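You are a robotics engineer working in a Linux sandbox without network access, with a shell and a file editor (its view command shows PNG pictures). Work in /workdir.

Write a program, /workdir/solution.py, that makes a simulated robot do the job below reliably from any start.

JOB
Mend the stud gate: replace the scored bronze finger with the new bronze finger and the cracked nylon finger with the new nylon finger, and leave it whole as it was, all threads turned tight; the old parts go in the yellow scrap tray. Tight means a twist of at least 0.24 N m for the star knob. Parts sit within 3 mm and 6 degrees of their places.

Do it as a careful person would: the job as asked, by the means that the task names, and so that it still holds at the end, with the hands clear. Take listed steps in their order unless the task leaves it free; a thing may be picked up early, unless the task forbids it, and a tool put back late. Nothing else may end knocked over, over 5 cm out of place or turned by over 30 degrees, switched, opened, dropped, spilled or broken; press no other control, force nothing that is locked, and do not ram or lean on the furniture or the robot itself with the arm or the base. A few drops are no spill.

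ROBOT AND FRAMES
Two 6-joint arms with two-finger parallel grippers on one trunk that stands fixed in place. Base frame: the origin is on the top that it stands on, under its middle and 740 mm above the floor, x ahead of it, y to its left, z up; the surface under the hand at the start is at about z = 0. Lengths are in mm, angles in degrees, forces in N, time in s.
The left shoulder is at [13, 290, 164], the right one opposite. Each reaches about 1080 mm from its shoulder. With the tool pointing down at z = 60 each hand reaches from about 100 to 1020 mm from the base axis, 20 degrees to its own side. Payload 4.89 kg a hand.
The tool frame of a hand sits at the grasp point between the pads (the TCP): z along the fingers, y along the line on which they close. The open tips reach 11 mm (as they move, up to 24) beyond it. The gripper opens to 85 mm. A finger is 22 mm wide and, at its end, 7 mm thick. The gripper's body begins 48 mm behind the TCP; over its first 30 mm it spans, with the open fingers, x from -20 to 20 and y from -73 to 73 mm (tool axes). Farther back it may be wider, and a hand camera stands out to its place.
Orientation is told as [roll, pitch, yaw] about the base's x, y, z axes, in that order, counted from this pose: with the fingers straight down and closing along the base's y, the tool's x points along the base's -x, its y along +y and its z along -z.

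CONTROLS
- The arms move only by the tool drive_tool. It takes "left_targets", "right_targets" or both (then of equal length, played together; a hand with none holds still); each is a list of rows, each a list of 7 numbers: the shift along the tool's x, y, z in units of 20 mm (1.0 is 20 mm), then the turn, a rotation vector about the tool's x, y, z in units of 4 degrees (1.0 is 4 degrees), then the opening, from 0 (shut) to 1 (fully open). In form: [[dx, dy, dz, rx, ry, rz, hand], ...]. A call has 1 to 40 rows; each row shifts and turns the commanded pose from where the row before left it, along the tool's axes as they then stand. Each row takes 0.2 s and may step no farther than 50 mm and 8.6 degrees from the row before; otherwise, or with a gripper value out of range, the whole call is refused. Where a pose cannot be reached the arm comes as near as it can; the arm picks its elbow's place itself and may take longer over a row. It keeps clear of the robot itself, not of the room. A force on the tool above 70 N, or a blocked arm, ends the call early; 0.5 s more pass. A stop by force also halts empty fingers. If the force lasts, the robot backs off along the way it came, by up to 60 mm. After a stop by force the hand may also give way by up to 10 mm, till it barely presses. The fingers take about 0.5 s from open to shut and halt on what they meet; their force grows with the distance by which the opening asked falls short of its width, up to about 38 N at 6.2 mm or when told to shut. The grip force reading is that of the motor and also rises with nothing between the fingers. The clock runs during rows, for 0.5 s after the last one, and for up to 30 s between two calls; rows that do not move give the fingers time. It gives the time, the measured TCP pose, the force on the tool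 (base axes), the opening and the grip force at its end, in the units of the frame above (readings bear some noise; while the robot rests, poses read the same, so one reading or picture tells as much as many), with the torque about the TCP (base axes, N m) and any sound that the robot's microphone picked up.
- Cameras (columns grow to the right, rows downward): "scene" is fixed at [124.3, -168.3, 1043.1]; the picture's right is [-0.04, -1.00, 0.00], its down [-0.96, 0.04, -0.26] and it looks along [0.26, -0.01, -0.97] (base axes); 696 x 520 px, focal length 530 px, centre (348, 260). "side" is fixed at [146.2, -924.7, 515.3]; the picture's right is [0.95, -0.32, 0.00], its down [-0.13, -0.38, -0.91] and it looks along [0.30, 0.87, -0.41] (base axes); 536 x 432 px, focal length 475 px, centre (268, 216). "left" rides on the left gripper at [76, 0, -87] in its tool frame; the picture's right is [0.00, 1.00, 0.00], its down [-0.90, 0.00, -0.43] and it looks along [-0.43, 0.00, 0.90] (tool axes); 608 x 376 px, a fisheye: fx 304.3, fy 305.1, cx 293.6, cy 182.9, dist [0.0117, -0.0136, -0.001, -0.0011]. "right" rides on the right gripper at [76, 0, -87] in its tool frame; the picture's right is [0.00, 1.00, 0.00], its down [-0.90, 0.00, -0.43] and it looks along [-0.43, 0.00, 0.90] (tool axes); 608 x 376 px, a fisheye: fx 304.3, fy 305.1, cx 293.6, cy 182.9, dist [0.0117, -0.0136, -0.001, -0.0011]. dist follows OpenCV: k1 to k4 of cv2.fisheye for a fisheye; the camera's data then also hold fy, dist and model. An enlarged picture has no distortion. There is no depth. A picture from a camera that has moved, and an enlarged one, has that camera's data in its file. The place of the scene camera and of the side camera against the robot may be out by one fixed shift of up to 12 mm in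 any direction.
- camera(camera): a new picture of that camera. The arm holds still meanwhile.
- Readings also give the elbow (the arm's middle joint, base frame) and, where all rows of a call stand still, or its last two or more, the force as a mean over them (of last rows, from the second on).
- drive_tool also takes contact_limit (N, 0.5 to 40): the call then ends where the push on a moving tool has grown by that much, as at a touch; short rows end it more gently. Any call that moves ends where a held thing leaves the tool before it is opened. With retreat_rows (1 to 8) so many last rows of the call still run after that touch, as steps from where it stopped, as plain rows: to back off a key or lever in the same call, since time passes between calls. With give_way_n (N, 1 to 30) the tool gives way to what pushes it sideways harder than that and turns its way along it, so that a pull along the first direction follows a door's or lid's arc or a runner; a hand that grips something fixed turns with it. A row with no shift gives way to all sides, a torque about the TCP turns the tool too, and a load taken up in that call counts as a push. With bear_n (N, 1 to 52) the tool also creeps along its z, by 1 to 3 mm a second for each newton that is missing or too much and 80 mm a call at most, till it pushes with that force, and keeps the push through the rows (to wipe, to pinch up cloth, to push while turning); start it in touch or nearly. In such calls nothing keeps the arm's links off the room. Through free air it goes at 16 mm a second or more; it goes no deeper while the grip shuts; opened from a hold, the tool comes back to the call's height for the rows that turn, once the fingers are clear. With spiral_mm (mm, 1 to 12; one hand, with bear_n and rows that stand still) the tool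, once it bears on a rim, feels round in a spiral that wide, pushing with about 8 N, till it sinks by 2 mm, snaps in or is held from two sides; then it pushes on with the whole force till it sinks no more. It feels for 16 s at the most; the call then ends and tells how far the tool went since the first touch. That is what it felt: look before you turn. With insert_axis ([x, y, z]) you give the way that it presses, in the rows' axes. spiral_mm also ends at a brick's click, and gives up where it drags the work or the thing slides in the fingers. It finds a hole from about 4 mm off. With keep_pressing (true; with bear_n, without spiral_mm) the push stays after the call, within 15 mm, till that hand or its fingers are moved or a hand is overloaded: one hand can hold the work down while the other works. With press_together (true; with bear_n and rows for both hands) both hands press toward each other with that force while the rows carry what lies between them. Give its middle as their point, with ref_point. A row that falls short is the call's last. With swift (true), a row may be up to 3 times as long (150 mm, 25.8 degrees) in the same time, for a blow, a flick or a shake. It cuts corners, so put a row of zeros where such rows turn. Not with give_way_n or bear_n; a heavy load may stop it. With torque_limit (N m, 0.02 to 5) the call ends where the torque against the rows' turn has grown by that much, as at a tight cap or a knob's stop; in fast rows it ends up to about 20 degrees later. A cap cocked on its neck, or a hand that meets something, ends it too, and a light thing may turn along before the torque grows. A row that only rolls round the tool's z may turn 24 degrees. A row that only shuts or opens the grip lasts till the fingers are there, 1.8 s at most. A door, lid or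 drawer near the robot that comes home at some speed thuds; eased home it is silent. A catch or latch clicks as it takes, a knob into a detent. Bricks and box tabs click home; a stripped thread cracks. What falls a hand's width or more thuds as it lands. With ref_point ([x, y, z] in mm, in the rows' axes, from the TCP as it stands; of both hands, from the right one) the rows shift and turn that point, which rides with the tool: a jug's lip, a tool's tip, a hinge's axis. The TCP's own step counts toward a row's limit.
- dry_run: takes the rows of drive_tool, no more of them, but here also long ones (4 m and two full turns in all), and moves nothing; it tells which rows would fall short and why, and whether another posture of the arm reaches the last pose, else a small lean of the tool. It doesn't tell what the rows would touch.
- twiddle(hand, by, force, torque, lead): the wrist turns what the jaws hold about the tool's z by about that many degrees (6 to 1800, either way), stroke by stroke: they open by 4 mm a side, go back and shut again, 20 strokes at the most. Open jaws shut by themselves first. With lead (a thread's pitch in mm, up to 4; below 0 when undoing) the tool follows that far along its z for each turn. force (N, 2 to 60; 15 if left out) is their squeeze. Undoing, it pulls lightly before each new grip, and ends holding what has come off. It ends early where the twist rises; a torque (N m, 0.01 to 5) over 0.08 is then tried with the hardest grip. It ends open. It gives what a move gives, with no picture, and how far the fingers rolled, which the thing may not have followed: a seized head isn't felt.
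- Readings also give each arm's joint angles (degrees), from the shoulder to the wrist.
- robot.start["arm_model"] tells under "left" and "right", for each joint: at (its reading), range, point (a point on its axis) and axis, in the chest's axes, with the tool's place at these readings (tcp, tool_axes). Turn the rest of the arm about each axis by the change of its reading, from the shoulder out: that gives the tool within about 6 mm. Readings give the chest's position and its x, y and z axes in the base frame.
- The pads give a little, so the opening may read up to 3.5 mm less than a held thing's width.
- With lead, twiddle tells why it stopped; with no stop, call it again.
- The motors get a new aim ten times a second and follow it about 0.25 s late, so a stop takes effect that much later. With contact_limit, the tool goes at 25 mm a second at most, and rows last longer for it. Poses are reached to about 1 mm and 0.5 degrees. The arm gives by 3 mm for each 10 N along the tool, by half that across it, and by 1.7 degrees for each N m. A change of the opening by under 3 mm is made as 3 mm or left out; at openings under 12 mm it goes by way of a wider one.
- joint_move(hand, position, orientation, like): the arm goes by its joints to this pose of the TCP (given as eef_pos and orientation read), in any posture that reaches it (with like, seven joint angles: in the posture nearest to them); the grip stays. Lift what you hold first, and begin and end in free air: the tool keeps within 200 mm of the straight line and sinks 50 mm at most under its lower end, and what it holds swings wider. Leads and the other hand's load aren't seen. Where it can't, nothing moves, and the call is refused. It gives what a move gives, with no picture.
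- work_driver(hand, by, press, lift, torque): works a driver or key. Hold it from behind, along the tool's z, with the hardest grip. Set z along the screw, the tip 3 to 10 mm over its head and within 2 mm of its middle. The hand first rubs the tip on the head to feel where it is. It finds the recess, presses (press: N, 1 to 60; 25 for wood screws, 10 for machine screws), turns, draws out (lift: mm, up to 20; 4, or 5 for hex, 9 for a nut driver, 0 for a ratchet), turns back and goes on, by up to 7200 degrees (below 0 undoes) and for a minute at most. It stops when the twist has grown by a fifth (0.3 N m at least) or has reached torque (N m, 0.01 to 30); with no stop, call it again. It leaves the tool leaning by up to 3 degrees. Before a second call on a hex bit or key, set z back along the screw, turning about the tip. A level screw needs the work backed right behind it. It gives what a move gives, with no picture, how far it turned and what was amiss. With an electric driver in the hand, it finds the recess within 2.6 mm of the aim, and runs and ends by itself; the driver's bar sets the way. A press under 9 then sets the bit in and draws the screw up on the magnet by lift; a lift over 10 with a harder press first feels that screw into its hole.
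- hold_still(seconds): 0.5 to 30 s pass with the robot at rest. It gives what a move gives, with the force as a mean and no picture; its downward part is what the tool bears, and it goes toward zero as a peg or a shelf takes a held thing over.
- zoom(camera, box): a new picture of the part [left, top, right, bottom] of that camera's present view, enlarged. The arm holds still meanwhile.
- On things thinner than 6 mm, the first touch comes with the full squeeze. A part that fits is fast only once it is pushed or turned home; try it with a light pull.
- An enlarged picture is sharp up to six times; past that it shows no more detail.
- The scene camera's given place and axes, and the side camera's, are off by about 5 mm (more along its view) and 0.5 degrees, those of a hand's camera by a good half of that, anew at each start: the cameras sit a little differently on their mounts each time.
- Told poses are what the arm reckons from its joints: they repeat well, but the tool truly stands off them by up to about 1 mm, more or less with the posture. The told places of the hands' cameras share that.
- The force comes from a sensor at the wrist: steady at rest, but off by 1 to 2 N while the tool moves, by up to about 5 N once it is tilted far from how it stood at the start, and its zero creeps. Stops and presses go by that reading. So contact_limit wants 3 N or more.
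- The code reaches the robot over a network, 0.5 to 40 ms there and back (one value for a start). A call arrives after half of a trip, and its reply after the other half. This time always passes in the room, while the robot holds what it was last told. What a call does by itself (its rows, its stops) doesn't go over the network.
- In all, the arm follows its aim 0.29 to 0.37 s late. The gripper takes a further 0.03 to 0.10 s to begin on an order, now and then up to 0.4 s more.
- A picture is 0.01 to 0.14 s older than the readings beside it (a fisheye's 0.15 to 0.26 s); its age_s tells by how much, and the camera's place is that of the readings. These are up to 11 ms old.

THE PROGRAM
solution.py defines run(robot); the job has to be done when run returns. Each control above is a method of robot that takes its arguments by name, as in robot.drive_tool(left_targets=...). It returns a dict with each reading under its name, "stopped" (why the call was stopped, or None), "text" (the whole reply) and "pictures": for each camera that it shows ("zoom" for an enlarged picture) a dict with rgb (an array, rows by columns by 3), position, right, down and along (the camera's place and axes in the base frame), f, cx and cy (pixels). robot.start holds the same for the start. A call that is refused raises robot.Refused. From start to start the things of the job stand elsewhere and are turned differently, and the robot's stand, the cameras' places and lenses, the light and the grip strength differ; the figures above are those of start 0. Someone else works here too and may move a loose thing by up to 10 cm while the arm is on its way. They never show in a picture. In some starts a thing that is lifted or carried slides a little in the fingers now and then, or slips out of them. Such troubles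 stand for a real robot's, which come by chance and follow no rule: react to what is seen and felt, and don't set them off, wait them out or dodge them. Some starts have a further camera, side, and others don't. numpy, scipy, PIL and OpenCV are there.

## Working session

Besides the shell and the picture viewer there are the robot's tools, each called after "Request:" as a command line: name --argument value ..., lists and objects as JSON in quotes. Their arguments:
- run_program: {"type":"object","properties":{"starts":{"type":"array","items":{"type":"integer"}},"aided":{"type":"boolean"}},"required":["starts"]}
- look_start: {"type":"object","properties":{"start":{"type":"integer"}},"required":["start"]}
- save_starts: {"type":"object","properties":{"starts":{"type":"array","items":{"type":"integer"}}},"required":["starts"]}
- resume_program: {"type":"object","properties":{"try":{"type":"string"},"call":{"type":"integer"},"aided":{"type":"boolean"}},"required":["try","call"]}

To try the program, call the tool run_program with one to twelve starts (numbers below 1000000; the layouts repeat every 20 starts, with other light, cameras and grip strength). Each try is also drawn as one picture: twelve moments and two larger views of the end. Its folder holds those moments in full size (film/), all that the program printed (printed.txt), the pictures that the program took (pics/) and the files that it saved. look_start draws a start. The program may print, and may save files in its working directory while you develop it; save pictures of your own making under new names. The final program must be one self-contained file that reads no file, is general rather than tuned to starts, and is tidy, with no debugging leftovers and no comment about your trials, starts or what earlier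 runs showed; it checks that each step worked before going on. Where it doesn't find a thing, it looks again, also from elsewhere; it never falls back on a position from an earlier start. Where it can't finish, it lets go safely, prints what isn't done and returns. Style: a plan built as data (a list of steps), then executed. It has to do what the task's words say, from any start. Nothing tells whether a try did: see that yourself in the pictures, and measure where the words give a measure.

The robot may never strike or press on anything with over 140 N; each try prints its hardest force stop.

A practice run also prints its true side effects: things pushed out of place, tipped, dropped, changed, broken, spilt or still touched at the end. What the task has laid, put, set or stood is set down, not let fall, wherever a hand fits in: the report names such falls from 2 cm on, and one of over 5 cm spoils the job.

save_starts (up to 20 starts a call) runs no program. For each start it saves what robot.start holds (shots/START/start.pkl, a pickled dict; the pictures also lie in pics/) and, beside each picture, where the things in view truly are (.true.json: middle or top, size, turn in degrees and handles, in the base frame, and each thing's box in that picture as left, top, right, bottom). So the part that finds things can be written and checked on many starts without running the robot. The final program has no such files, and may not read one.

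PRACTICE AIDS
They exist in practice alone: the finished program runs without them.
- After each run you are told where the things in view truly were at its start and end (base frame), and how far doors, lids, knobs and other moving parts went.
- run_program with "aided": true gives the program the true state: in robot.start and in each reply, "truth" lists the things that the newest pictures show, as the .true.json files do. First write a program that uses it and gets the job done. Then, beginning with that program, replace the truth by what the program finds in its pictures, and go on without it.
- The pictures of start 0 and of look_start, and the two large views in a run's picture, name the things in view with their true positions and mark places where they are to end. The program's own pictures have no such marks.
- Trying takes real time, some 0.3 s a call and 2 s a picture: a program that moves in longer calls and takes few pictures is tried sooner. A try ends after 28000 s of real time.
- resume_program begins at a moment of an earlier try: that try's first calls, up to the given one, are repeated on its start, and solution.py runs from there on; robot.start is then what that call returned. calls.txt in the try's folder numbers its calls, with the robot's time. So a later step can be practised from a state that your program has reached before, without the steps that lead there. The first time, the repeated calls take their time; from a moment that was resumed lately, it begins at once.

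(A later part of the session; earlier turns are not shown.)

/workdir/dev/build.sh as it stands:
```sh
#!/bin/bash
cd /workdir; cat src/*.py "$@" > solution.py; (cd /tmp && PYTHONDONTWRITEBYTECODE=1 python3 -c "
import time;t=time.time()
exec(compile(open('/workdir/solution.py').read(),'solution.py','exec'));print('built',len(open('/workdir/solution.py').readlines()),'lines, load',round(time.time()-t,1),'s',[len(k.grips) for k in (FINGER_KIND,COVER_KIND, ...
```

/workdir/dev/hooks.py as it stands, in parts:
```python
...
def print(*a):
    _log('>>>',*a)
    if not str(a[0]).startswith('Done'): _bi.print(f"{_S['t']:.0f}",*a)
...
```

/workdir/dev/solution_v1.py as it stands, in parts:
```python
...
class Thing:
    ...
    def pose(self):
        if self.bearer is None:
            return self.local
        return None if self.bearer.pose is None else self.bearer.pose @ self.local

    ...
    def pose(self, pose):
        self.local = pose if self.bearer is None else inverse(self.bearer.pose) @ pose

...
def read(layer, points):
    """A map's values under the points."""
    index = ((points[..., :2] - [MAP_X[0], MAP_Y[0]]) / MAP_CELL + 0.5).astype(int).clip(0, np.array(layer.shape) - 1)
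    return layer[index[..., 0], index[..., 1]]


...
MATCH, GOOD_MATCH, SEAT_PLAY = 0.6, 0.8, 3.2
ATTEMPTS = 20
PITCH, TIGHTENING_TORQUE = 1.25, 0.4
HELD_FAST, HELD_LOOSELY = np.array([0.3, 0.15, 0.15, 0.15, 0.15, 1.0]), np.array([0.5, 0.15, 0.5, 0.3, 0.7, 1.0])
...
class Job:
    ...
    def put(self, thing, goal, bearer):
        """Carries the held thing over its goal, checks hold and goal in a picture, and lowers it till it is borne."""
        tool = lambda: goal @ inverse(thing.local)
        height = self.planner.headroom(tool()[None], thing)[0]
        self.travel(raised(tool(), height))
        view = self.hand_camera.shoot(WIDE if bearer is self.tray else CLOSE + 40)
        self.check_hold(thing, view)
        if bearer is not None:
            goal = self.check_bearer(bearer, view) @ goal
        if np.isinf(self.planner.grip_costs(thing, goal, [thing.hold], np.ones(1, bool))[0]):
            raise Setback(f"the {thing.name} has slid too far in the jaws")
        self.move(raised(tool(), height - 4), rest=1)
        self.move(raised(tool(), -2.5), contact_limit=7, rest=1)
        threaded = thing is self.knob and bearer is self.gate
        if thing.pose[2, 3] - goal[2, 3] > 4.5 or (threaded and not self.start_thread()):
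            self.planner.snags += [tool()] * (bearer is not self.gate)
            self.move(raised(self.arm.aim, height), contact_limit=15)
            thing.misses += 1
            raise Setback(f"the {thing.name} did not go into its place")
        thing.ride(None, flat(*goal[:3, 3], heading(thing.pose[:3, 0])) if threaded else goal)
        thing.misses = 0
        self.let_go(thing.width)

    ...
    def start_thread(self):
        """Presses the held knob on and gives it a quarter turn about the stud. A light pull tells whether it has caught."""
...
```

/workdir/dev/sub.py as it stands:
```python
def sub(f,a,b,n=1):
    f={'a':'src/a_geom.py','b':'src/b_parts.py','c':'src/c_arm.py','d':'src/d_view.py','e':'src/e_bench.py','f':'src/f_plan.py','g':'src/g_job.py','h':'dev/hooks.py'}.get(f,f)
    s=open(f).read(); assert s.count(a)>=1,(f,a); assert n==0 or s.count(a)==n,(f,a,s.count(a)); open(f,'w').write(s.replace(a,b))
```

View /workdir/view/sheet108.png

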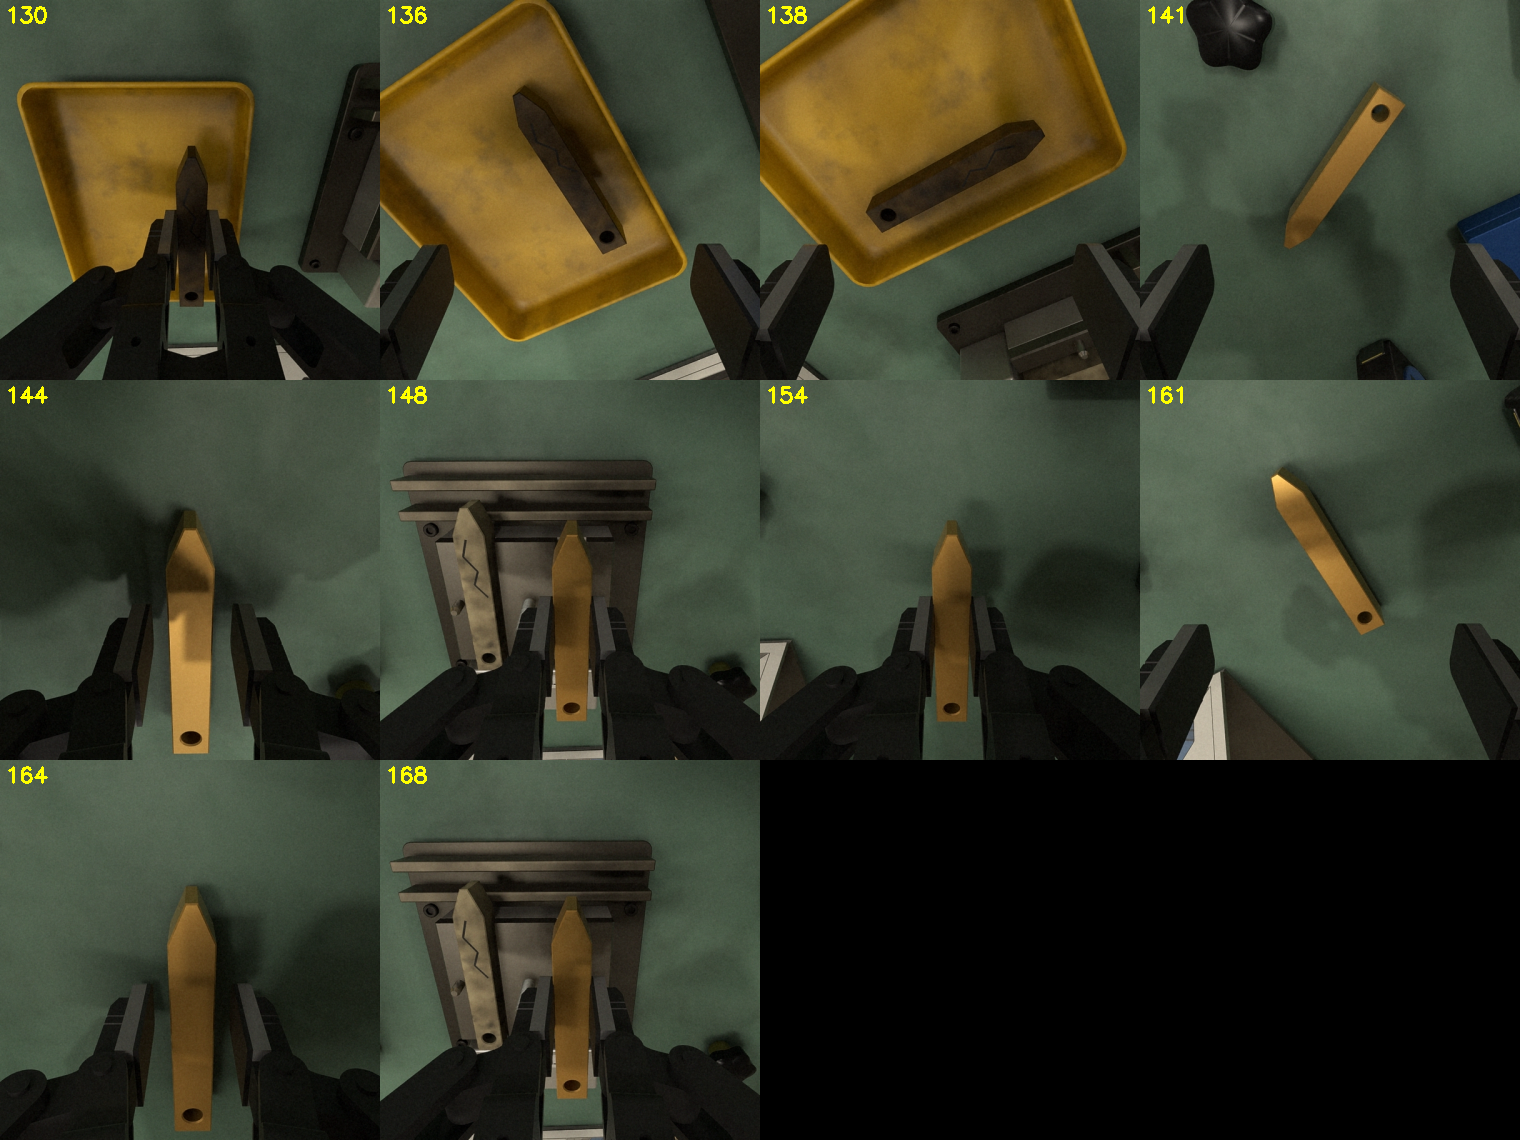

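View /workdir/view/sheet101.png

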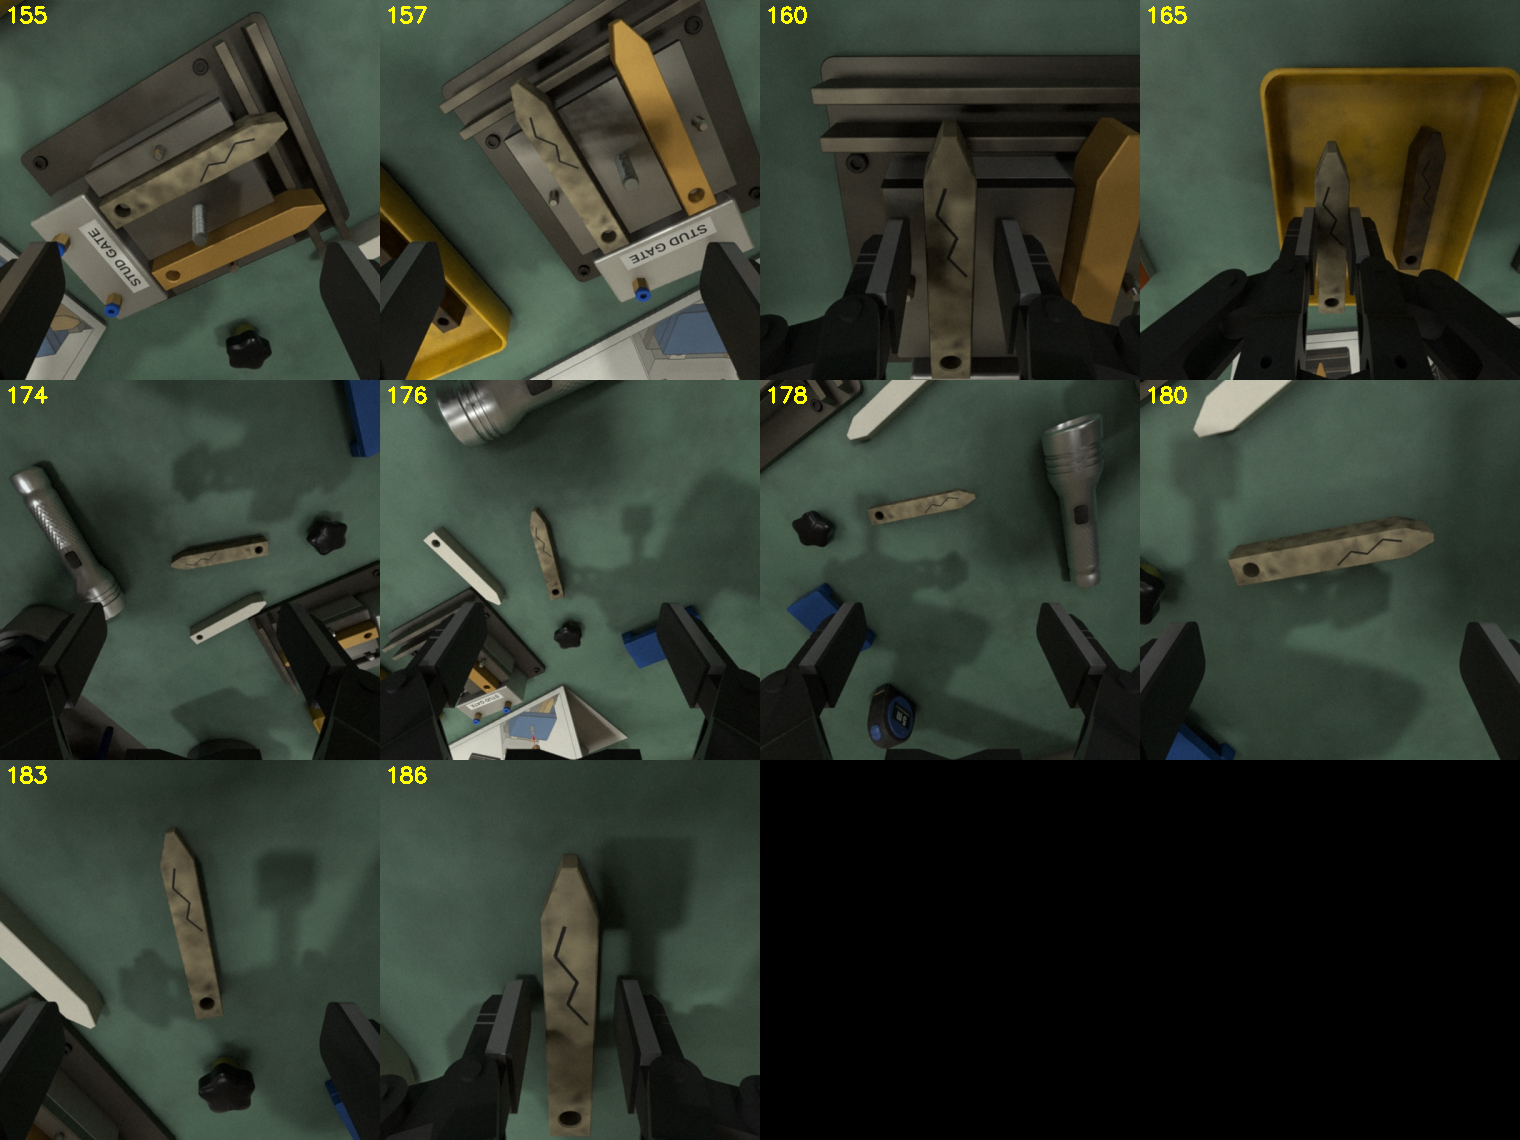

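```bash
cd /workdir && dev/build.sh dev/hooks.py && cat dev/lg.sh
```

```text
0 built 1560 lines, load 2.2 s [2336, 882, 2056] 170
#!/bin/bash
# lg.sh run from to
awk -v a=$2 -v b=$3 '$1>=a && $1<=b' runs/$1/log.txt | sed -E 's/(scored|new) bronze finger/\1B/; s/(cracked|new) nylon finger/\1N/; s/stopped in row/row/; s/the force on the tool changed by as much/contact/; s/ \(left hand\)//; s/Trying again: //; s/ +/ /g; s/ [0-9.]+s$//; s/drive_tool //; s/-0\.0\b/0/g; s/\.0\b//g' | grep -vE "hold change|bearer| locate | hunt | pick " | cut -c1-170
```

Request:
run_program --starts '[101,108]' --aided true

```text
start 101: the program ran to its end; ended at 783 s after 228 calls; force stops 0; side effects: none; picture: runs/038_start101/film.png
truly, at the start (base frame, mm): new bronze finger middle [281.0, 23.0, 10.0], turned 177.0 degrees; new nylon finger middle [229.0, -86.0, 10.0], turned 96.0 degrees; gate cover middle [330.0, -180.0, 48.0], turned -90.0 degrees; star knob middle [330.0, -180.0, 72.0], turned -90.0 degrees; scored bronze finger middle [321.0, -154.0, 40.0], turned -90.0 degrees; cracked nylon finger middle [321.0, -206.0, 40.0], turned -90.0 degrees; gate scrap top [345.0, -385.0, 4.0], turned -90.0 degrees; orange valve middle [385.0, -585.0, 24.0], turned -89.0 degrees; red valve middle [385.0, -643.0, 24.0], turned -87.0 degrees; white valve middle [263.0, -585.0, 24.0], turned -95.0 degrees; green valve middle [263.0, -643.0, 24.0], turned -93.0 degrees; yellow scrap tray middle [345.0, -385.0, 15.0], turned -90.0 degrees; yellow valve middle [385.0, -701.0, 24.0], turned -85.0 degrees; blue valve middle [263.0, -701.0, 24.0], turned -91.0 degrees; stud gate leaflet middle [588.0, -296.0, 133.0], turned -82.0 degrees; tape measure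 middle [470.0, 243.0, 33.0], turned -85.0 degrees
truly, at the end (base frame, mm): new bronze finger middle [321.0, -154.0, 40.0], turned -90.0 degrees; new nylon finger middle [320.0, -206.0, 40.0], turned -90.0 degrees; gate cover middle [330.0, -180.0, 48.0], turned -90.0 degrees; star knob middle [330.0, -180.0, 72.0], turned -104.0 degrees; scored bronze finger middle [345.0, -356.0, 14.0], turned -90.0 degrees; cracked nylon finger middle [346.0, -415.0, 14.0], turned -90.0 degrees; gate scrap top [345.0, -385.0, 4.0], turned -90.0 degrees; tape measure middle [470.0, 243.0, 33.0], turned -85.0 degrees

start 108: the program ran to its end; ended at 912 s after 279 calls; force stops 0; side effects: none; picture: runs/038_start108/film.png
truly, at the start (base frame, mm): new bronze finger middle [422.0, 113.0, 10.0], turned 117.0 degrees; new nylon finger middle [291.0, 78.0, 10.0], turned 167.0 degrees; gate cover middle [330.0, -130.0, 48.0], turned -90.0 degrees; star knob middle [330.0, -130.0, 72.0], turned -90.0 degrees; scored bronze finger middle [321.0, -104.0, 40.0], turned -90.0 degrees; cracked nylon finger middle [321.0, -156.0, 40.0], turned -90.0 degrees; gate scrap top [345.0, -335.0, 4.0], turned -90.0 degrees; tape measure middle [470.0, 293.0, 33.0], turned -85.0 degrees; stud gate leaflet middle [631.0, -172.0, 133.0], turned -87.0 degrees; yellow scrap tray middle [345.0, -335.0, 15.0], turned -90.0 degrees; orange valve middle [385.0, -535.0, 24.0], turned -89.0 degrees; red valve middle [385.0, -593.0, 24.0], turned -87.0 degrees; yellow valve middle [385.0, -651.0, 24.0], turned -85.0 degrees
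truly, at the end (base frame, mm): new bronze finger middle [320.0, -104.0, 40.0], turned -90.0 degrees; new nylon finger middle [321.0, -156.0, 40.0], turned -90.0 degrees; gate cover middle [330.0, -130.0, 48.0], turned -90.0 degrees; star knob middle [330.0, -130.0, 72.0], turned 112.0 degrees; scored bronze finger middle [345.0, -305.0, 14.0], turned -90.0 degrees; cracked nylon finger middle [345.0, -365.0, 14.0], turned -90.0 degrees; gate scrap top [345.0, -335.0, 4.0], turned -90.0 degrees; tape measure middle [470.0, 293.0, 33.0], turned -85.0 degrees
332 Trying again: the star knob slipped out of the hand.
544 Trying again: the new bronze finger slipped out of the hand.
```

```bash
cd /workdir && cat > solution.py <<'E'
def run(robot):
    s=robot.start
    print(s['text'][:400].replace('\n',' | '))
    r=robot.zoom(camera='left',box=[130,20,460,350])
    print([t for t in r['truth'] if 'finger' in t['name']])
E
```

```text
(no output)
```

Request:
resume_program --try "036_start101" --call 141 --aided true

```text
start 101: the program ran to its end; ended at 463 s after 1 calls; force stops 0; side effects: gate old nylon is still touched; picture: runs/039_start101/film.png
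truly, at the start (base frame, mm): new bronze finger middle [281.0, 23.0, 10.0], turned 177.0 degrees; new nylon finger middle [229.0, -86.0, 10.0], turned 96.0 degrees; gate cover middle [330.0, -180.0, 48.0], turned -90.0 degrees; star knob middle [330.0, -180.0, 72.0], turned -90.0 degrees; scored bronze finger middle [321.0, -154.0, 40.0], turned -90.0 degrees; cracked nylon finger middle [321.0, -206.0, 40.0], turned -90.0 degrees; gate scrap top [345.0, -385.0, 4.0], turned -90.0 degrees; orange valve middle [385.0, -585.0, 24.0], turned -89.0 degrees; red valve middle [385.0, -643.0, 24.0], turned -87.0 degrees; white valve middle [263.0, -585.0, 24.0], turned -95.0 degrees; green valve middle [263.0, -643.0, 24.0], turned -93.0 degrees; yellow scrap tray middle [345.0, -385.0, 15.0], turned -90.0 degrees; yellow valve middle [385.0, -701.0, 24.0], turned -85.0 degrees; blue valve middle [263.0, -701.0, 24.0], turned -91.0 degrees; stud gate leaflet middle [588.0, -296.0, 133.0], turned -82.0 degrees; tape measure middle [470.0, 243.0, 33.0], turned -85.0 degrees
truly, at the end (base frame, mm): new bronze finger middle [320.0, -154.0, 40.0], turned -90.0 degrees; new nylon finger middle [229.0, -86.0, 10.0], turned 96.0 degrees; gate cover middle [441.0, 70.0, 10.0], turned -90.0 degrees; star knob middle [366.0, -35.0, 13.0], turned 0.0 degrees; scored bronze finger middle [345.0, -355.0, 14.0], turned -90.0 degrees; cracked nylon finger middle [346.0, -415.0, 15.0], turned -90.0 degrees; gate scrap top [345.0, -385.0, 4.0], turned -90.0 degrees; yellow scrap tray middle [345.0, -385.0, 15.0], turned -90.0 degrees; orange valve middle [385.0, -585.0, 24.0], turned -89.0 degrees; white valve middle [263.0, -585.0, 24.0], turned -95.0 degrees; red valve middle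 [385.0, -643.0, 24.0], turned -87.0 degrees; green valve middle [263.0, -643.0, 24.0], turned -93.0 degrees; stud gate leaflet middle [588.0, -296.0, 133.0], turned -82.0 degrees; yellow valve middle [385.0, -701.0, 24.0], turned -85.0 degrees; blue valve middle [263.0, -701.0, 24.0], turned -91.0 degrees
time_s: 463.2 | left_eef_pos: [334.1, -415.0, 43.1] | left_orientation: [-0.1, 0.1, -0.4] | left_ft_force: [0.3, 0.0, 0.6] | left_torque: [-0.01, 0.02, 0.01] | left_opening: 16.1 | left_finger_force: 43.5 | left_joint angles: [63.0, 64.0, 0.0, 35.6, 99.7, 89.8, 62.6] | left_elbow: [227.0, 77.0, 350.0] | right_eef_pos: [419.5, -289.8, 650.2] | right_orientation: [0.0, 0.0, 0.1] | right_ft_force: [-0.5, 0.0, -0.6] | right_
[{'name': 'new bronze finger', 'centre': [320.0, -154.0, 40.0], 'size': [16.0, 105.0, 20.0], 'yaw': -90.0, 'tilt': 0, 'foot_top_z': [30.0, 50.0]}, {'name': 'new nylon finger', 'centre': [229.0, -86.0, 10.0], 'size': [16.0, 105.0, 20.0], 'yaw': 96.0, 'tilt': 0, 'foot_top_z': [0.0, 20.0]}, {'name': 'scored bronze finger', 'centre': [345.0, -355.0, 14.0], 'size': [16.0, 105.0, 20.0], 'yaw': -90.0, 'tilt': 0, 'foot_top_z': [4.0, 24.0]}, {'name': 'cracked nylon finger', 'centre': [346.0, -415.0, 15.0], 'size': [16.0, 105.0, 20.0], 'yaw': -90.0, 'tilt': 1, 'foot_top_z': [4.0, 27.0]}]
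```

Request:
resume_program --try "036_start108" --call 125 --aided true

```text
start 108: the program ran to its end; ended at 432 s after 1 calls; force stops 0; side effects: gate bronze is still touched; picture: runs/040_start108/film.png
truly, at the start (base frame, mm): new bronze finger middle [422.0, 113.0, 10.0], turned 117.0 degrees; new nylon finger middle [291.0, 78.0, 10.0], turned 167.0 degrees; gate cover middle [330.0, -130.0, 48.0], turned -90.0 degrees; star knob middle [330.0, -130.0, 72.0], turned -90.0 degrees; scored bronze finger middle [321.0, -104.0, 40.0], turned -90.0 degrees; cracked nylon finger middle [321.0, -156.0, 40.0], turned -90.0 degrees; gate scrap top [345.0, -335.0, 4.0], turned -90.0 degrees; tape measure middle [470.0, 293.0, 33.0], turned -85.0 degrees; stud gate leaflet middle [631.0, -172.0, 133.0], turned -87.0 degrees; yellow scrap tray middle [345.0, -335.0, 15.0], turned -90.0 degrees; orange valve middle [385.0, -535.0, 24.0], turned -89.0 degrees; red valve middle [385.0, -593.0, 24.0], turned -87.0 degrees; yellow valve middle [385.0, -651.0, 24.0], turned -85.0 degrees
truly, at the end (base frame, mm): new bronze finger middle [321.0, -104.0, 49.0], turned -90.0 degrees; new nylon finger middle [291.0, 78.0, 10.0], turned 167.0 degrees; gate cover middle [349.0, 236.0, 10.0], turned -90.0 degrees; star knob middle [424.0, 26.0, 13.0], turned 0.0 degrees; scored bronze finger middle [345.0, -305.0, 14.0], turned -90.0 degrees; cracked nylon finger middle [321.0, -156.0, 40.0], turned -90.0 degrees; gate scrap top [345.0, -335.0, 4.0], turned -90.0 degrees; yellow scrap tray middle [345.0, -335.0, 15.0], turned -90.0 degrees; torch middle [130.0, 133.0, 22.0], turned -100.0 degrees; stud gate leaflet middle [631.0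, -172.0, 133.0], turned -87.0 degrees; tape measure middle [470.0, 293.0, 33.0], turned -85.0 degrees; white valve middle [263.0, -535.0, 24.0], turned -95.0 degrees; orange valve middle [385.0, -535.0, 24.0], turned -89.0 degrees
time_s: 431.6 | left_eef_pos: [309.9, -104.2, 72.6] | left_orientation: [0.2, 0.1, 0.1] | left_ft_force: [0.3, -0.2, -3.1] | left_torque: [0.04, 0.06, -0.02] | left_opening: 16.0 | left_finger_force: 40.0 | left_joint angles: [51.2, 21.9, 0.0, 106.4, 128.2, 90.1, 51.3] | left_elbow: [154.0, 292.0, 558.0] | right_eef_pos: [419.9, -290.1, 650.0] | right_orientation: [-0.1, -0.1, 0.1] | right_ft_force: [0.3, -0.3, -0.2] | r
[{'name': 'new bronze finger', 'centre': [321.0, -104.0, 49.0], 'size': [16.0, 105.0, 20.0], 'yaw': -90.0, 'tilt': 0, 'foot_top_z': [38.0, 59.0]}, {'name': 'new nylon finger', 'centre': [291.0, 78.0, 10.0], 'size': [16.0, 105.0, 20.0], 'yaw': 167.0, 'tilt': 0, 'foot_top_z': [0.0, 20.0]}, {'name': 'scored bronze finger', 'centre': [345.0, -305.0, 14.0], 'size': [16.0, 105.0, 20.0], 'yaw': -90.0, 'tilt': 0, 'foot_top_z': [4.0, 24.0]}, {'name': 'cracked nylon finger', 'centre': [321.0, -156.0, 40.0], 'size': [16.0, 105.0, 20.0], 'yaw': -90.0, 'tilt': 0, 'foot_top_z': [30.0, 50.0]}]
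```

```bash
cd /workdir && python3 - <<'E'
exec(open('dev/sub.py').read())
sub('g','''        if thing.pose[2, 3] - goal[2, 3] > 4.5 or (threaded and not self.start_thread()):''',
'''        short = thing.pose[2, 3] - goal[2, 3] > (SHORTFALL_ON_GATE if bearer is self.gate else SHORTFALL_ELSEWHERE)
        if short or (threaded and not self.start_thread()):''')
sub('g','''ATTEMPTS = 20
''','''SHORTFALL_ON_GATE, SHORTFALL_ELSEWHERE = 4.5, 9.0
ATTEMPTS = 20
''')
E
dev/build.sh; cp solution.py dev/solution_v2.py; diff dev/solution_v1.py solution.py
```

```text
built 1462 lines, load 2.4 s [2336, 882, 2056] 170
1033a1034
> SHORTFALL_ON_GATE, SHORTFALL_ELSEWHERE = 4.5, 9.0
1241c1242,1243
<         if thing.pose[2, 3] - goal[2, 3] > 4.5 or (threaded and not self.start_thread()):
---
>         short = thing.pose[2, 3] - goal[2, 3] > (SHORTFALL_ON_GATE if bearer is self.gate else SHORTFALL_ELSEWHERE)
>         if short or (threaded and not self.start_thread()):
```

Request:
run_program --starts '[110,111,112,113,114,115,116,117,118,119]' --aided false

```text
start 110: the program ran to its end; ended at 741 s after 229 calls; force stops 0; side effects: none; picture: runs/041_start110/film.png
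truly, at the start (base frame, mm): new bronze finger middle [229.0, 49.0, 10.0], turned 87.0 degrees; new nylon finger middle [290.0, 115.0, 10.0], turned -88.0 degrees; gate cover middle [330.0, -80.0, 48.0], turned -90.0 degrees; star knob middle [330.0, -80.0, 72.0], turned -90.0 degrees; scored bronze finger middle [321.0, -54.0, 40.0], turned -90.0 degrees; cracked nylon finger middle [321.0, -106.0, 40.0], turned -90.0 degrees; gate scrap top [345.0, -285.0, 4.0], turned -90.0 degrees; stud gate leaflet middle [612.0, -101.0, 133.0], turned -78.0 degrees; orange valve middle [385.0, -485.0, 24.0], turned -89.0 degrees; red valve middle [385.0, -543.0, 24.0], turned -87.0 degrees; yellow valve middle [385.0, -601.0, 24.0], turned -85.0 degrees; tape measure middle [469.0, 343.0, 33.0], turned -85.0 degrees; valve island leaflet middle [584.0, -830.0, 133.0], turned -90.0 degrees; yellow scrap tray middle [345.0, -285.0, 15.0], turned -90.0 degrees
truly, at the end (base frame, mm): new bronze finger middle [320.0, -54.0, 40.0], turned -90.0 degrees; new nylon finger middle [320.0, -106.0, 40.0], turned -90.0 degrees; gate cover middle [330.0, -80.0, 48.0], turned -90.0 degrees; star knob middle [330.0, -80.0, 72.0], turned -104.0 degrees; scored bronze finger middle [345.0, -255.0, 14.0], turned -90.0 degrees; cracked nylon finger middle [345.0, -315.0, 14.0], turned -90.0 degrees; gate scrap top [345.0, -285.0, 4.0], turned -90.0 degrees; tape measure middle [469.0, 343.0, 33.0], turned -85.0 degrees
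Done: find the gate, the tray and the new fingers
Done: unscrew the star knob and set it aside
Done: lift off the cover and set it aside
Done: put the scored bronze finger in the scrap tray
Done: fit the new bronze finger
Done: put the cracked nylon finger in the scrap tray
Done: fit the new nylon finger
Done: see that the new bronze finger is still in its slot
Done: put the cover back
Done: screw the star knob on tight
Done: see that the tray is in its place
Done: see that the scored bronze finger is still in the tray
Done: see that the cracked nylon finger is still in the tray
Done: take the hand clear

start 111: the program ran to its end; ended at 802 s after 247 calls; force stops 0; side effects: none; picture: runs/041_start111/film.png
truly, at the start (base frame, mm): new bronze finger middle [429.0, -14.0, 10.0], turned -146.0 degrees; new nylon finger middle [235.0, -11.0, 10.0], turned -69.0 degrees; gate cover middle [330.0, -130.0, 48.0], turned -90.0 degrees; star knob middle [330.0, -130.0, 72.0], turned -90.0 degrees; scored bronze finger middle [320.0, -104.0, 40.0], turned -90.0 degrees; cracked nylon finger middle [320.0, -156.0, 40.0], turned -90.0 degrees; gate scrap top [345.0, -335.0, 4.0], turned -90.0 degrees; stud gate leaflet middle [612.0, -19.0, 133.0], turned -97.0 degrees; tape measure middle [470.0, 293.0, 33.0], turned -85.0 degrees; orange valve middle [385.0, -535.0, 24.0], turned -89.0 degrees; red valve middle [385.0, -593.0, 24.0], turned -87.0 degrees; yellow valve middle [385.0, -651.0, 24.0], turned -85.0 degrees
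truly, at the end (base frame, mm): new bronze finger middle [320.0, -104.0, 40.0], turned -90.0 degrees; new nylon finger middle [320.0, -156.0, 40.0], turned -90.0 degrees; gate cover middle [330.0, -130.0, 48.0], turned -90.0 degrees; star knob middle [330.0, -130.0, 72.0], turned -107.0 degrees; scored bronze finger middle [345.0, -304.0, 14.0], turned -90.0 degrees; cracked nylon finger middle [344.0, -365.0, 14.0], turned -90.0 degrees; gate scrap top [345.0, -335.0, 4.0], turned -90.0 degrees; tape measure middle [470.0, 293.0, 33.0], turned -85.0 degrees; stud gate leaflet middle [612.0, -19.0, 133.0], turned -97.0 degrees
Done: find the gate, the tray and the new fingers
Done: unscrew the star knob and set it aside
Done: lift off the cover and set it aside
Done: put the scored bronze finger in the scrap tray
Done: fit the new bronze finger
Done: put the cracked nylon finger in the scrap tray
Done: fit the new nylon finger
Done: see that the new bronze finger is still in its slot
Trying again: the gate cover slipped out of the hand.
Done: put the cover back
Done: screw the star knob on tight
Done: see that the tray is in its place
Done: see that the scored bronze finger is still in the tray
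Done: see that the cracked nylon finger is still in the tray
Done: take the hand clear

start 112: the program ran to its end; ended at 878 s after 297 calls; force stops 0; side effects: none; picture: runs/041_start112/film.png
truly, at the start (base frame, mm): new bronze finger middle [362.0, 2.0, 10.0], turned -161.0 degrees; new nylon finger middle [154.0, -111.0, 10.0], turned -24.0 degrees; gate cover middle [280.0, -130.0, 48.0], turned -90.0 degrees; star knob middle [280.0, -130.0, 72.0], turned -90.0 degrees; scored bronze finger middle [271.0, -104.0, 40.0], turned -90.0 degrees; cracked nylon finger middle [271.0, -156.0, 40.0], turned -90.0 degrees; gate scrap top [295.0, -335.0, 4.0], turned -90.0 degrees; orange valve middle [335.0, -535.0, 24.0], turned -89.0 degrees; red valve middle [335.0, -593.0, 24.0], turned -87.0 degrees; yellow valve middle [335.0, -651.0, 24.0], turned -85.0 degrees; stud gate leaflet middle [546.0, -201.0, 133.0], turned -87.0 degrees; valve island leaflet middle [534.0, -880.0, 133.0], turned -90.0 degrees; white valve middle [213.0, -535.0, 24.0], turned -95.0 degrees; green valve middle [213.0, -593.0, 24.0], turned -93.0 degrees; yellow scrap tray middle [295.0, -335.0, 15.0], turned -90.0 degrees; blue valve middle [213.0, -651.0, 24.0], turned -91.0 degrees
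truly, at the end (base frame, mm): new bronze finger middle [270.0, -104.0, 40.0], turned -90.0 degrees; new nylon finger middle [271.0, -156.0, 40.0], turned -90.0 degrees; gate cover middle [280.0, -130.0, 48.0], turned -90.0 degrees; star knob middle [280.0, -130.0, 72.0], turned -105.0 degrees; scored bronze finger middle [295.0, -305.0, 14.0], turned -90.0 degrees; cracked nylon finger middle [295.0, -365.0, 14.0], turned -90.0 degrees; gate scrap top [295.0, -335.0, 4.0], turned -90.0 degrees; tape measure middle [420.0, 293.0, 33.0], turned -85.0 degrees
Done: find the gate, the tray and the new fingers
Done: unscrew the star knob and set it aside
Done: lift off the cover and set it aside
Done: put the scored bronze finger in the scrap tray
Done: fit the new bronze finger
Done: put the cracked nylon finger in the scrap tray
Trying again: the new nylon finger slipped out of the hand.
Done: fit the new nylon finger
Done: see that the new bronze finger is still in its slot
Trying again: the gate cover is not where the hand went for it.
Done: put the cover back
Done: screw the star knob on tight
Done: see that the tray is in its place
Done: see that the scored bronze finger is still in the tray
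Done: see that the cracked nylon finger is still in the tray
Done: take the hand clear

start 113: the program ran to its end; ended at 759 s after 230 calls; force stops 0; side effects: none; picture: runs/041_start113/film.png
truly, at the start (base frame, mm): new bronze finger middle [367.0, 256.0, 10.0], turned -140.0 degrees; new nylon finger middle [176.0, 14.0, 10.0], turned -113.0 degrees; gate cover middle [330.0, -80.0, 48.0], turned -90.0 degrees; star knob middle [330.0, -80.0, 72.0], turned -90.0 degrees; scored bronze finger middle [321.0, -54.0, 40.0], turned -90.0 degrees; cracked nylon finger middle [321.0, -106.0, 40.0], turned -90.0 degrees; gate scrap top [345.0, -285.0, 4.0], turned -90.0 degrees; stud gate leaflet middle [612.0, 58.0, 133.0], turned -109.0 degrees; tape measure middle [469.0, 343.0, 33.0], turned -85.0 degrees; orange valve middle [385.0, -485.0, 24.0], turned -89.0 degrees; red valve middle [385.0, -543.0, 24.0], turned -87.0 degrees; yellow scrap tray middle [345.0, -285.0, 15.0], turned -90.0 degrees
truly, at the end (base frame, mm): new bronze finger middle [320.0, -54.0, 40.0], turned -90.0 degrees; new nylon finger middle [320.0, -106.0, 40.0], turned -90.0 degrees; gate cover middle [330.0, -80.0, 48.0], turned -90.0 degrees; star knob middle [330.0, -80.0, 72.0], turned -105.0 degrees; scored bronze finger middle [345.0, -256.0, 14.0], turned -90.0 degrees; cracked nylon finger middle [345.0, -315.0, 14.0], turned -90.0 degrees; gate scrap top [345.0, -285.0, 4.0], turned -90.0 degrees; tape measure middle [469.0, 343.0, 33.0], turned -85.0 degrees; stud gate leaflet middle [612.0, 58.0, 133.0], turned -109.0 degrees
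Done: find the gate, the tray and the new fingers
Done: unscrew the star knob and set it aside
Done: lift off the cover and set it aside
Done: put the scored bronze finger in the scrap tray
Done: fit the new bronze finger
Done: put the cracked nylon finger in the scrap tray
Done: fit the new nylon finger
Done: see that the new bronze finger is still in its slot
Done: put the cover back
Done: screw the star knob on tight
Done: see that the tray is in its place
Done: see that the scored bronze finger is still in the tray
Done: see that the cracked nylon finger is still in the tray
Done: take the hand clear

start 114: the program ran to its end; ended at 790 s after 248 calls; force stops 0; side effects: none; picture: runs/041_start114/film.png
truly, at the start (base frame, mm): new bronze finger middle [317.0, 136.0, 10.0], turned 40.0 degrees; new nylon finger middle [368.0, 51.0, 10.0], turned -84.0 degrees; gate cover middle [330.0, -80.0, 48.0], turned -90.0 degrees; star knob middle [330.0, -80.0, 72.0], turned -90.0 degrees; scored bronze finger middle [321.0, -54.0, 40.0], turned -90.0 degrees; cracked nylon finger middle [321.0, -106.0, 40.0], turned -90.0 degrees; gate scrap top [345.0, -285.0, 4.0], turned -90.0 degrees; stud gate leaflet middle [631.0, -149.0, 133.0], turned -100.0 degrees; yellow scrap tray middle [345.0, -285.0, 15.0], turned -90.0 degrees; orange valve middle [385.0, -485.0, 24.0], turned -89.0 degrees; tape measure middle [469.0, 343.0, 33.0], turned -85.0 degrees; red valve middle [385.0, -543.0, 24.0], turned -87.0 degrees; white valve middle [263.0, -485.0, 24.0], turned -95.0 degrees; yellow valve middle [385.0, -601.0, 24.0], turned -85.0 degrees
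truly, at the end (base frame, mm): new bronze finger middle [320.0, -54.0, 40.0], turned -90.0 degrees; new nylon finger middle [320.0, -106.0, 40.0], turned -90.0 degrees; gate cover middle [330.0, -80.0, 48.0], turned -90.0 degrees; star knob middle [330.0, -80.0, 72.0], turned -109.0 degrees; scored bronze finger middle [345.0, -254.0, 14.0], turned -90.0 degrees; cracked nylon finger middle [345.0, -315.0, 14.0], turned -90.0 degrees; gate scrap top [345.0, -285.0, 4.0], turned -90.0 degrees; tape measure middle [469.0, 343.0, 33.0], turned -85.0 degrees
Done: find the gate, the tray and the new fingers
Done: unscrew the star knob and set it aside
Done: lift off the cover and set it aside
Done: put the scored bronze finger in the scrap tray
Done: fit the new bronze finger
Done: put the cracked nylon finger in the scrap tray
Done: fit the new nylon finger
Done: see that the new bronze finger is still in its slot
Trying again: the gate cover slipped out of the hand.
Done: put the cover back
Done: screw the star knob on tight
Done: see that the tray is in its place
Done: see that the scored bronze finger is still in the tray
Done: see that the cracked nylon finger is still in the tray
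Done: take the hand clear

start 115: the program ran to its end; ended at 737 s after 228 calls; force stops 0; side effects: none; picture: runs/041_start115/film.png
truly, at the start (base frame, mm): new bronze finger middle [472.0, 11.0, 10.0], turned -24.0 degrees; new nylon finger middle [370.0, 239.0, 10.0], turned -106.0 degrees; gate cover middle [330.0, -80.0, 48.0], turned -90.0 degrees; star knob middle [330.0, -80.0, 72.0], turned -90.0 degrees; scored bronze finger middle [321.0, -54.0, 40.0], turned -90.0 degrees; cracked nylon finger middle [321.0, -106.0, 40.0], turned -90.0 degrees; gate scrap top [345.0, -285.0, 4.0], turned -90.0 degrees; stud gate leaflet middle [639.0, -110.0, 133.0], turned -94.0 degrees; yellow scrap tray middle [345.0, -285.0, 15.0], turned -90.0 degrees; tape measure middle [469.0, 343.0, 33.0], turned -85.0 degrees; orange valve middle [385.0, -485.0, 24.0], turned -89.0 degrees; red valve middle [385.0, -543.0, 24.0], turned -87.0 degrees; white valve middle [263.0, -485.0, 24.0], turned -95.0 degrees; yellow valve middle [385.0, -601.0, 24.0], turned -85.0 degrees
truly, at the end (base frame, mm): new bronze finger middle [320.0, -54.0, 40.0], turned -90.0 degrees; new nylon finger middle [321.0, -106.0, 40.0], turned -90.0 degrees; gate cover middle [330.0, -80.0, 48.0], turned -90.0 degrees; star knob middle [330.0, -80.0, 72.0], turned -107.0 degrees; scored bronze finger middle [345.0, -255.0, 14.0], turned -90.0 degrees; cracked nylon finger middle [345.0, -314.0, 14.0], turned -90.0 degrees; gate scrap top [345.0, -285.0, 4.0], turned -90.0 degrees; tape measure middle [469.0, 343.0, 33.0], turned -85.0 degrees
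Done: find the gate, the tray and the new fingers
Done: unscrew the star knob and set it aside
Done: lift off the cover and set it aside
Done: put the scored bronze finger in the scrap tray
Done: fit the new bronze finger
Done: put the cracked nylon finger in the scrap tray
Done: fit the new nylon finger
Done: see that the new bronze finger is still in its slot
Done: put the cover back
Done: screw the star knob on tight
Done: see that the tray is in its place
Done: see that the scored bronze finger is still in the tray
Done: see that the cracked nylon finger is still in the tray
Done: take the hand clear

start 116: the program ran to its end; ended at 741 s after 228 calls; force stops 0; side effects: none; picture: runs/041_start116/film.png
truly, at the start (base frame, mm): new bronze finger middle [425.0, 131.0, 10.0], turned -13.0 degrees; new nylon finger middle [322.0, 218.0, 10.0], turned 73.0 degrees; gate cover middle [330.0, -80.0, 48.0], turned -90.0 degrees; star knob middle [330.0, -80.0, 72.0], turned -90.0 degrees; scored bronze finger middle [321.0, -54.0, 40.0], turned -90.0 degrees; cracked nylon finger middle [321.0, -106.0, 40.0], turned -90.0 degrees; gate scrap top [345.0, -285.0, 4.0], turned -90.0 degrees; tape measure middle [469.0, 343.0, 33.0], turned -85.0 degrees; stud gate leaflet middle [593.0, -86.0, 133.0], turned -82.0 degrees; yellow scrap tray middle [345.0, -285.0, 15.0], turned -90.0 degrees; orange valve middle [385.0, -485.0, 24.0], turned -89.0 degrees; red valve middle [385.0, -543.0, 24.0], turned -87.0 degrees
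truly, at the end (base frame, mm): new bronze finger middle [320.0, -54.0, 40.0], turned -90.0 degrees; new nylon finger middle [321.0, -106.0, 40.0], turned -90.0 degrees; gate cover middle [330.0, -80.0, 48.0], turned -90.0 degrees; star knob middle [330.0, -80.0, 72.0], turned -106.0 degrees; scored bronze finger middle [345.0, -255.0, 14.0], turned -90.0 degrees; cracked nylon finger middle [345.0, -315.0, 14.0], turned -90.0 degrees; gate scrap top [345.0, -285.0, 4.0], turned -90.0 degrees; tape measure middle [469.0, 343.0, 33.0], turned -85.0 degrees
Done: find the gate, the tray and the new fingers
Done: unscrew the star knob and set it aside
Done: lift off the cover and set it aside
Done: put the scored bronze finger in the scrap tray
Done: fit the new bronze finger
Done: put the cracked nylon finger in the scrap tray
Done: fit the new nylon finger
Done: see that the new bronze finger is still in its slot
Done: put the cover back
Done: screw the star knob on tight
Done: see that the tray is in its place
Done: see that the scored bronze finger is still in the tray
Done: see that the cracked nylon finger is still in the tray
Done: take the hand clear

start 117: the program ran to its end; ended at 738 s after 230 calls; force stops 0; side effects: none; picture: runs/041_start117/film.png
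truly, at the start (base frame, mm): new bronze finger middle [392.0, -86.0, 10.0], turned 88.0 degrees; new nylon finger middle [279.0, -47.0, 10.0], turned -85.0 degrees; gate cover middle [330.0, -180.0, 48.0], turned -90.0 degrees; star knob middle [330.0, -180.0, 72.0], turned -90.0 degrees; scored bronze finger middle [321.0, -154.0, 40.0], turned -90.0 degrees; cracked nylon finger middle [321.0, -206.0, 40.0], turned -90.0 degrees; gate scrap top [345.0, -385.0, 4.0], turned -90.0 degrees; stud gate leaflet middle [614.0, -72.0, 133.0], turned -106.0 degrees; orange valve middle [385.0, -585.0, 24.0], turned -89.0 degrees; yellow scrap tray middle [345.0, -385.0, 15.0], turned -90.0 degrees; red valve middle [385.0, -643.0, 24.0], turned -87.0 degrees; white valve middle [263.0, -585.0, 24.0], turned -95.0 degrees; yellow valve middle [385.0, -701.0, 24.0], turned -85.0 degrees; green valve middle [263.0, -643.0, 24.0], turned -93.0 degrees; blue valve middle [263.0, -701.0, 24.0], turned -91.0 degrees
truly, at the end (base frame, mm): new bronze finger middle [320.0, -154.0, 40.0], turned -90.0 degrees; new nylon finger middle [321.0, -206.0, 40.0], turned -90.0 degrees; gate cover middle [330.0, -180.0, 48.0], turned -90.0 degrees; star knob middle [330.0, -180.0, 72.0], turned -105.0 degrees; scored bronze finger middle [345.0, -355.0, 14.0], turned -90.0 degrees; cracked nylon finger middle [345.0, -415.0, 14.0], turned -90.0 degrees; gate scrap top [345.0, -385.0, 4.0], turned -90.0 degrees; tape measure middle [470.0, 243.0, 33.0], turned -85.0 degrees
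Done: find the gate, the tray and the new fingers
Done: unscrew the star knob and set it aside
Done: lift off the cover and set it aside
Done: put the scored bronze finger in the scrap tray
Done: fit the new bronze finger
Done: put the cracked nylon finger in the scrap tray
Done: fit the new nylon finger
Done: see that the new bronze finger is still in its slot
Done: put the cover back
Done: screw the star knob on tight
Done: see that the tray is in its place
Done: see that the scored bronze finger is still in the tray
Done: see that the cracked nylon finger is still in the tray
Done: take the hand clear

start 118: the program ran to its end; ended at 790 s after 245 calls; force stops 0; side effects: none; picture: runs/041_start118/film.png
truly, at the start (base frame, mm): new bronze finger middle [344.0, 113.0, 10.0], turned -57.0 degrees; new nylon finger middle [177.0, -4.0, 10.0], turned 22.0 degrees; gate cover middle [330.0, -80.0, 48.0], turned -90.0 degrees; star knob middle [330.0, -80.0, 72.0], turned -90.0 degrees; scored bronze finger middle [320.0, -54.0, 40.0], turned -90.0 degrees; cracked nylon finger middle [320.0, -106.0, 40.0], turned -90.0 degrees; gate scrap top [345.0, -285.0, 4.0], turned -90.0 degrees; stud gate leaflet middle [592.0, -126.0, 133.0], turned -104.0 degrees; orange valve middle [385.0, -485.0, 24.0], turned -89.0 degrees; red valve middle [385.0, -543.0, 24.0], turned -87.0 degrees; yellow valve middle [385.0, -601.0, 24.0], turned -85.0 degrees; tape measure middle [470.0, 343.0, 33.0], turned -85.0 degrees; yellow scrap tray middle [345.0, -285.0, 15.0], turned -90.0 degrees; valve island leaflet middle [584.0, -830.0, 133.0], turned -90.0 degrees; white valve middle [263.0, -485.0, 24.0], turned -95.0 degrees; green valve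 middle [263.0, -543.0, 24.0], turned -93.0 degrees
truly, at the end (base frame, mm): new bronze finger middle [320.0, -54.0, 40.0], turned -90.0 degrees; new nylon finger middle [320.0, -106.0, 40.0], turned -90.0 degrees; gate cover middle [330.0, -80.0, 48.0], turned -90.0 degrees; star knob middle [330.0, -80.0, 72.0], turned -26.0 degrees; scored bronze finger middle [344.0, -256.0, 14.0], turned -90.0 degrees; cracked nylon finger middle [345.0, -315.0, 14.0], turned -90.0 degrees; gate scrap top [345.0, -285.0, 4.0], turned -90.0 degrees; tape measure middle [470.0, 343.0, 33.0], turned -85.0 degrees
Done: find the gate, the tray and the new fingers
Done: unscrew the star knob and set it aside
Done: lift off the cover and set it aside
Done: put the scored bronze finger in the scrap tray
Trying again: the new bronze finger did not go into its place.
Done: fit the new bronze finger
Done: put the cracked nylon finger in the scrap tray
Done: fit the new nylon finger
Done: see that the new bronze finger is still in its slot
Done: put the cover back
Done: screw the star knob on tight
Done: see that the tray is in its place
Done: see that the scored bronze finger is still in the tray
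Done: see that the cracked nylon finger is still in the tray
Done: take the hand clear

start 119: the program ran to its end; ended at 734 s after 229 calls; force stops 0; side effects: none; picture: runs/041_start119/film.png
truly, at the start (base frame, mm): new bronze finger middle [295.0, 119.0, 10.0], turned -21.0 degrees; new nylon finger middle [415.0, 20.0, 10.0], turned 42.0 degrees; gate cover middle [330.0, -180.0, 48.0], turned -90.0 degrees; star knob middle [330.0, -180.0, 72.0], turned -90.0 degrees; scored bronze finger middle [321.0, -154.0, 40.0], turned -90.0 degrees; cracked nylon finger middle [321.0, -206.0, 40.0], turned -90.0 degrees; gate scrap top [345.0, -385.0, 4.0], turned -90.0 degrees; orange valve middle [385.0, -585.0, 24.0], turned -89.0 degrees; red valve middle [385.0, -643.0, 24.0], turned -87.0 degrees; yellow valve middle [385.0, -701.0, 24.0], turned -85.0 degrees; stud gate leaflet middle [587.0, -193.0, 133.0], turned -93.0 degrees; tape measure middle [470.0, 243.0, 33.0], turned -85.0 degrees; white valve middle [263.0, -585.0, 24.0], turned -95.0 degrees; green valve middle [263.0, -643.0, 24.0], turned -93.0 degrees; blue valve middle [263.0, -701.0, 24.0], turned -91.0 degrees; valve island leaflet middle [584.0, -930.0, 133.0], turned -90.0 degrees
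truly, at the end (base frame, mm): new bronze finger middle [321.0, -154.0, 40.0], turned -90.0 degrees; new nylon finger middle [321.0, -206.0, 40.0], turned -90.0 degrees; gate cover middle [330.0, -180.0, 48.0], turned -90.0 degrees; star knob middle [330.0, -180.0, 72.0], turned -107.0 degrees; scored bronze finger middle [345.0, -355.0, 14.0], turned -90.0 degrees; cracked nylon finger middle [345.0, -415.0, 14.0], turned -90.0 degrees; gate scrap top [345.0, -385.0, 4.0], turned -90.0 degrees; tape measure middle [470.0, 243.0, 33.0], turned -85.0 degrees
Done: find the gate, the tray and the new fingers
Done: unscrew the star knob and set it aside
Done: lift off the cover and set it aside
Done: put the scored bronze finger in the scrap tray
Done: fit the new bronze finger
Done: put the cracked nylon finger in the scrap tray
Done: fit the new nylon finger
Done: see that the new bronze finger is still in its slot
Done: put the cover back
Done: screw the star knob on tight
Done: see that the tray is in its place
Done: see that the scored bronze finger is still in the tray
Done: see that the cracked nylon finger is still in the tray
Done: take the hand clear
```

```bash
cd /workdir && grep -n -B3 -A2 twiddle runs/041_start118/calls.txt | tail -9; cat > dev/probe_knob.py <<'E'
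import numpy as np
def run(robot):
    print(robot.start['text'][-260:].replace('\n',' | '))
    out=[]
    def step(deg):
        r=robot.drive_tool(left_targets=[[0,0,0,0,0,deg/4,0]]+[[0]*7]*3)
        k=[t['yaw'] for t in r['truth'] if 'knob' in t['name']]
        out.append(f"{k[0] if k else None}:{r['left_torque'][2]}"); return r
    step(0)
    for i in range(4): step(2)
    out.append('| undo')
    for i in range(12): step(-3)
    out.append('| do')
    for i in range(20):
        if step(2)['left_torque'][2]>0.5: break
    print(' '.join(out))
E
cp dev/probe_knob.py solution.py
```

```text
--
223-223 603.3 s drive_tool
224-224 606.5 s drive_tool
225-225 606.5 s zoom
226:226 673.0 s twiddle
227:227 738.5 s twiddle
228:228 762.9 s twiddle
229-229 764.1 s drive_tool
230-230 765.2 s drive_tool
```

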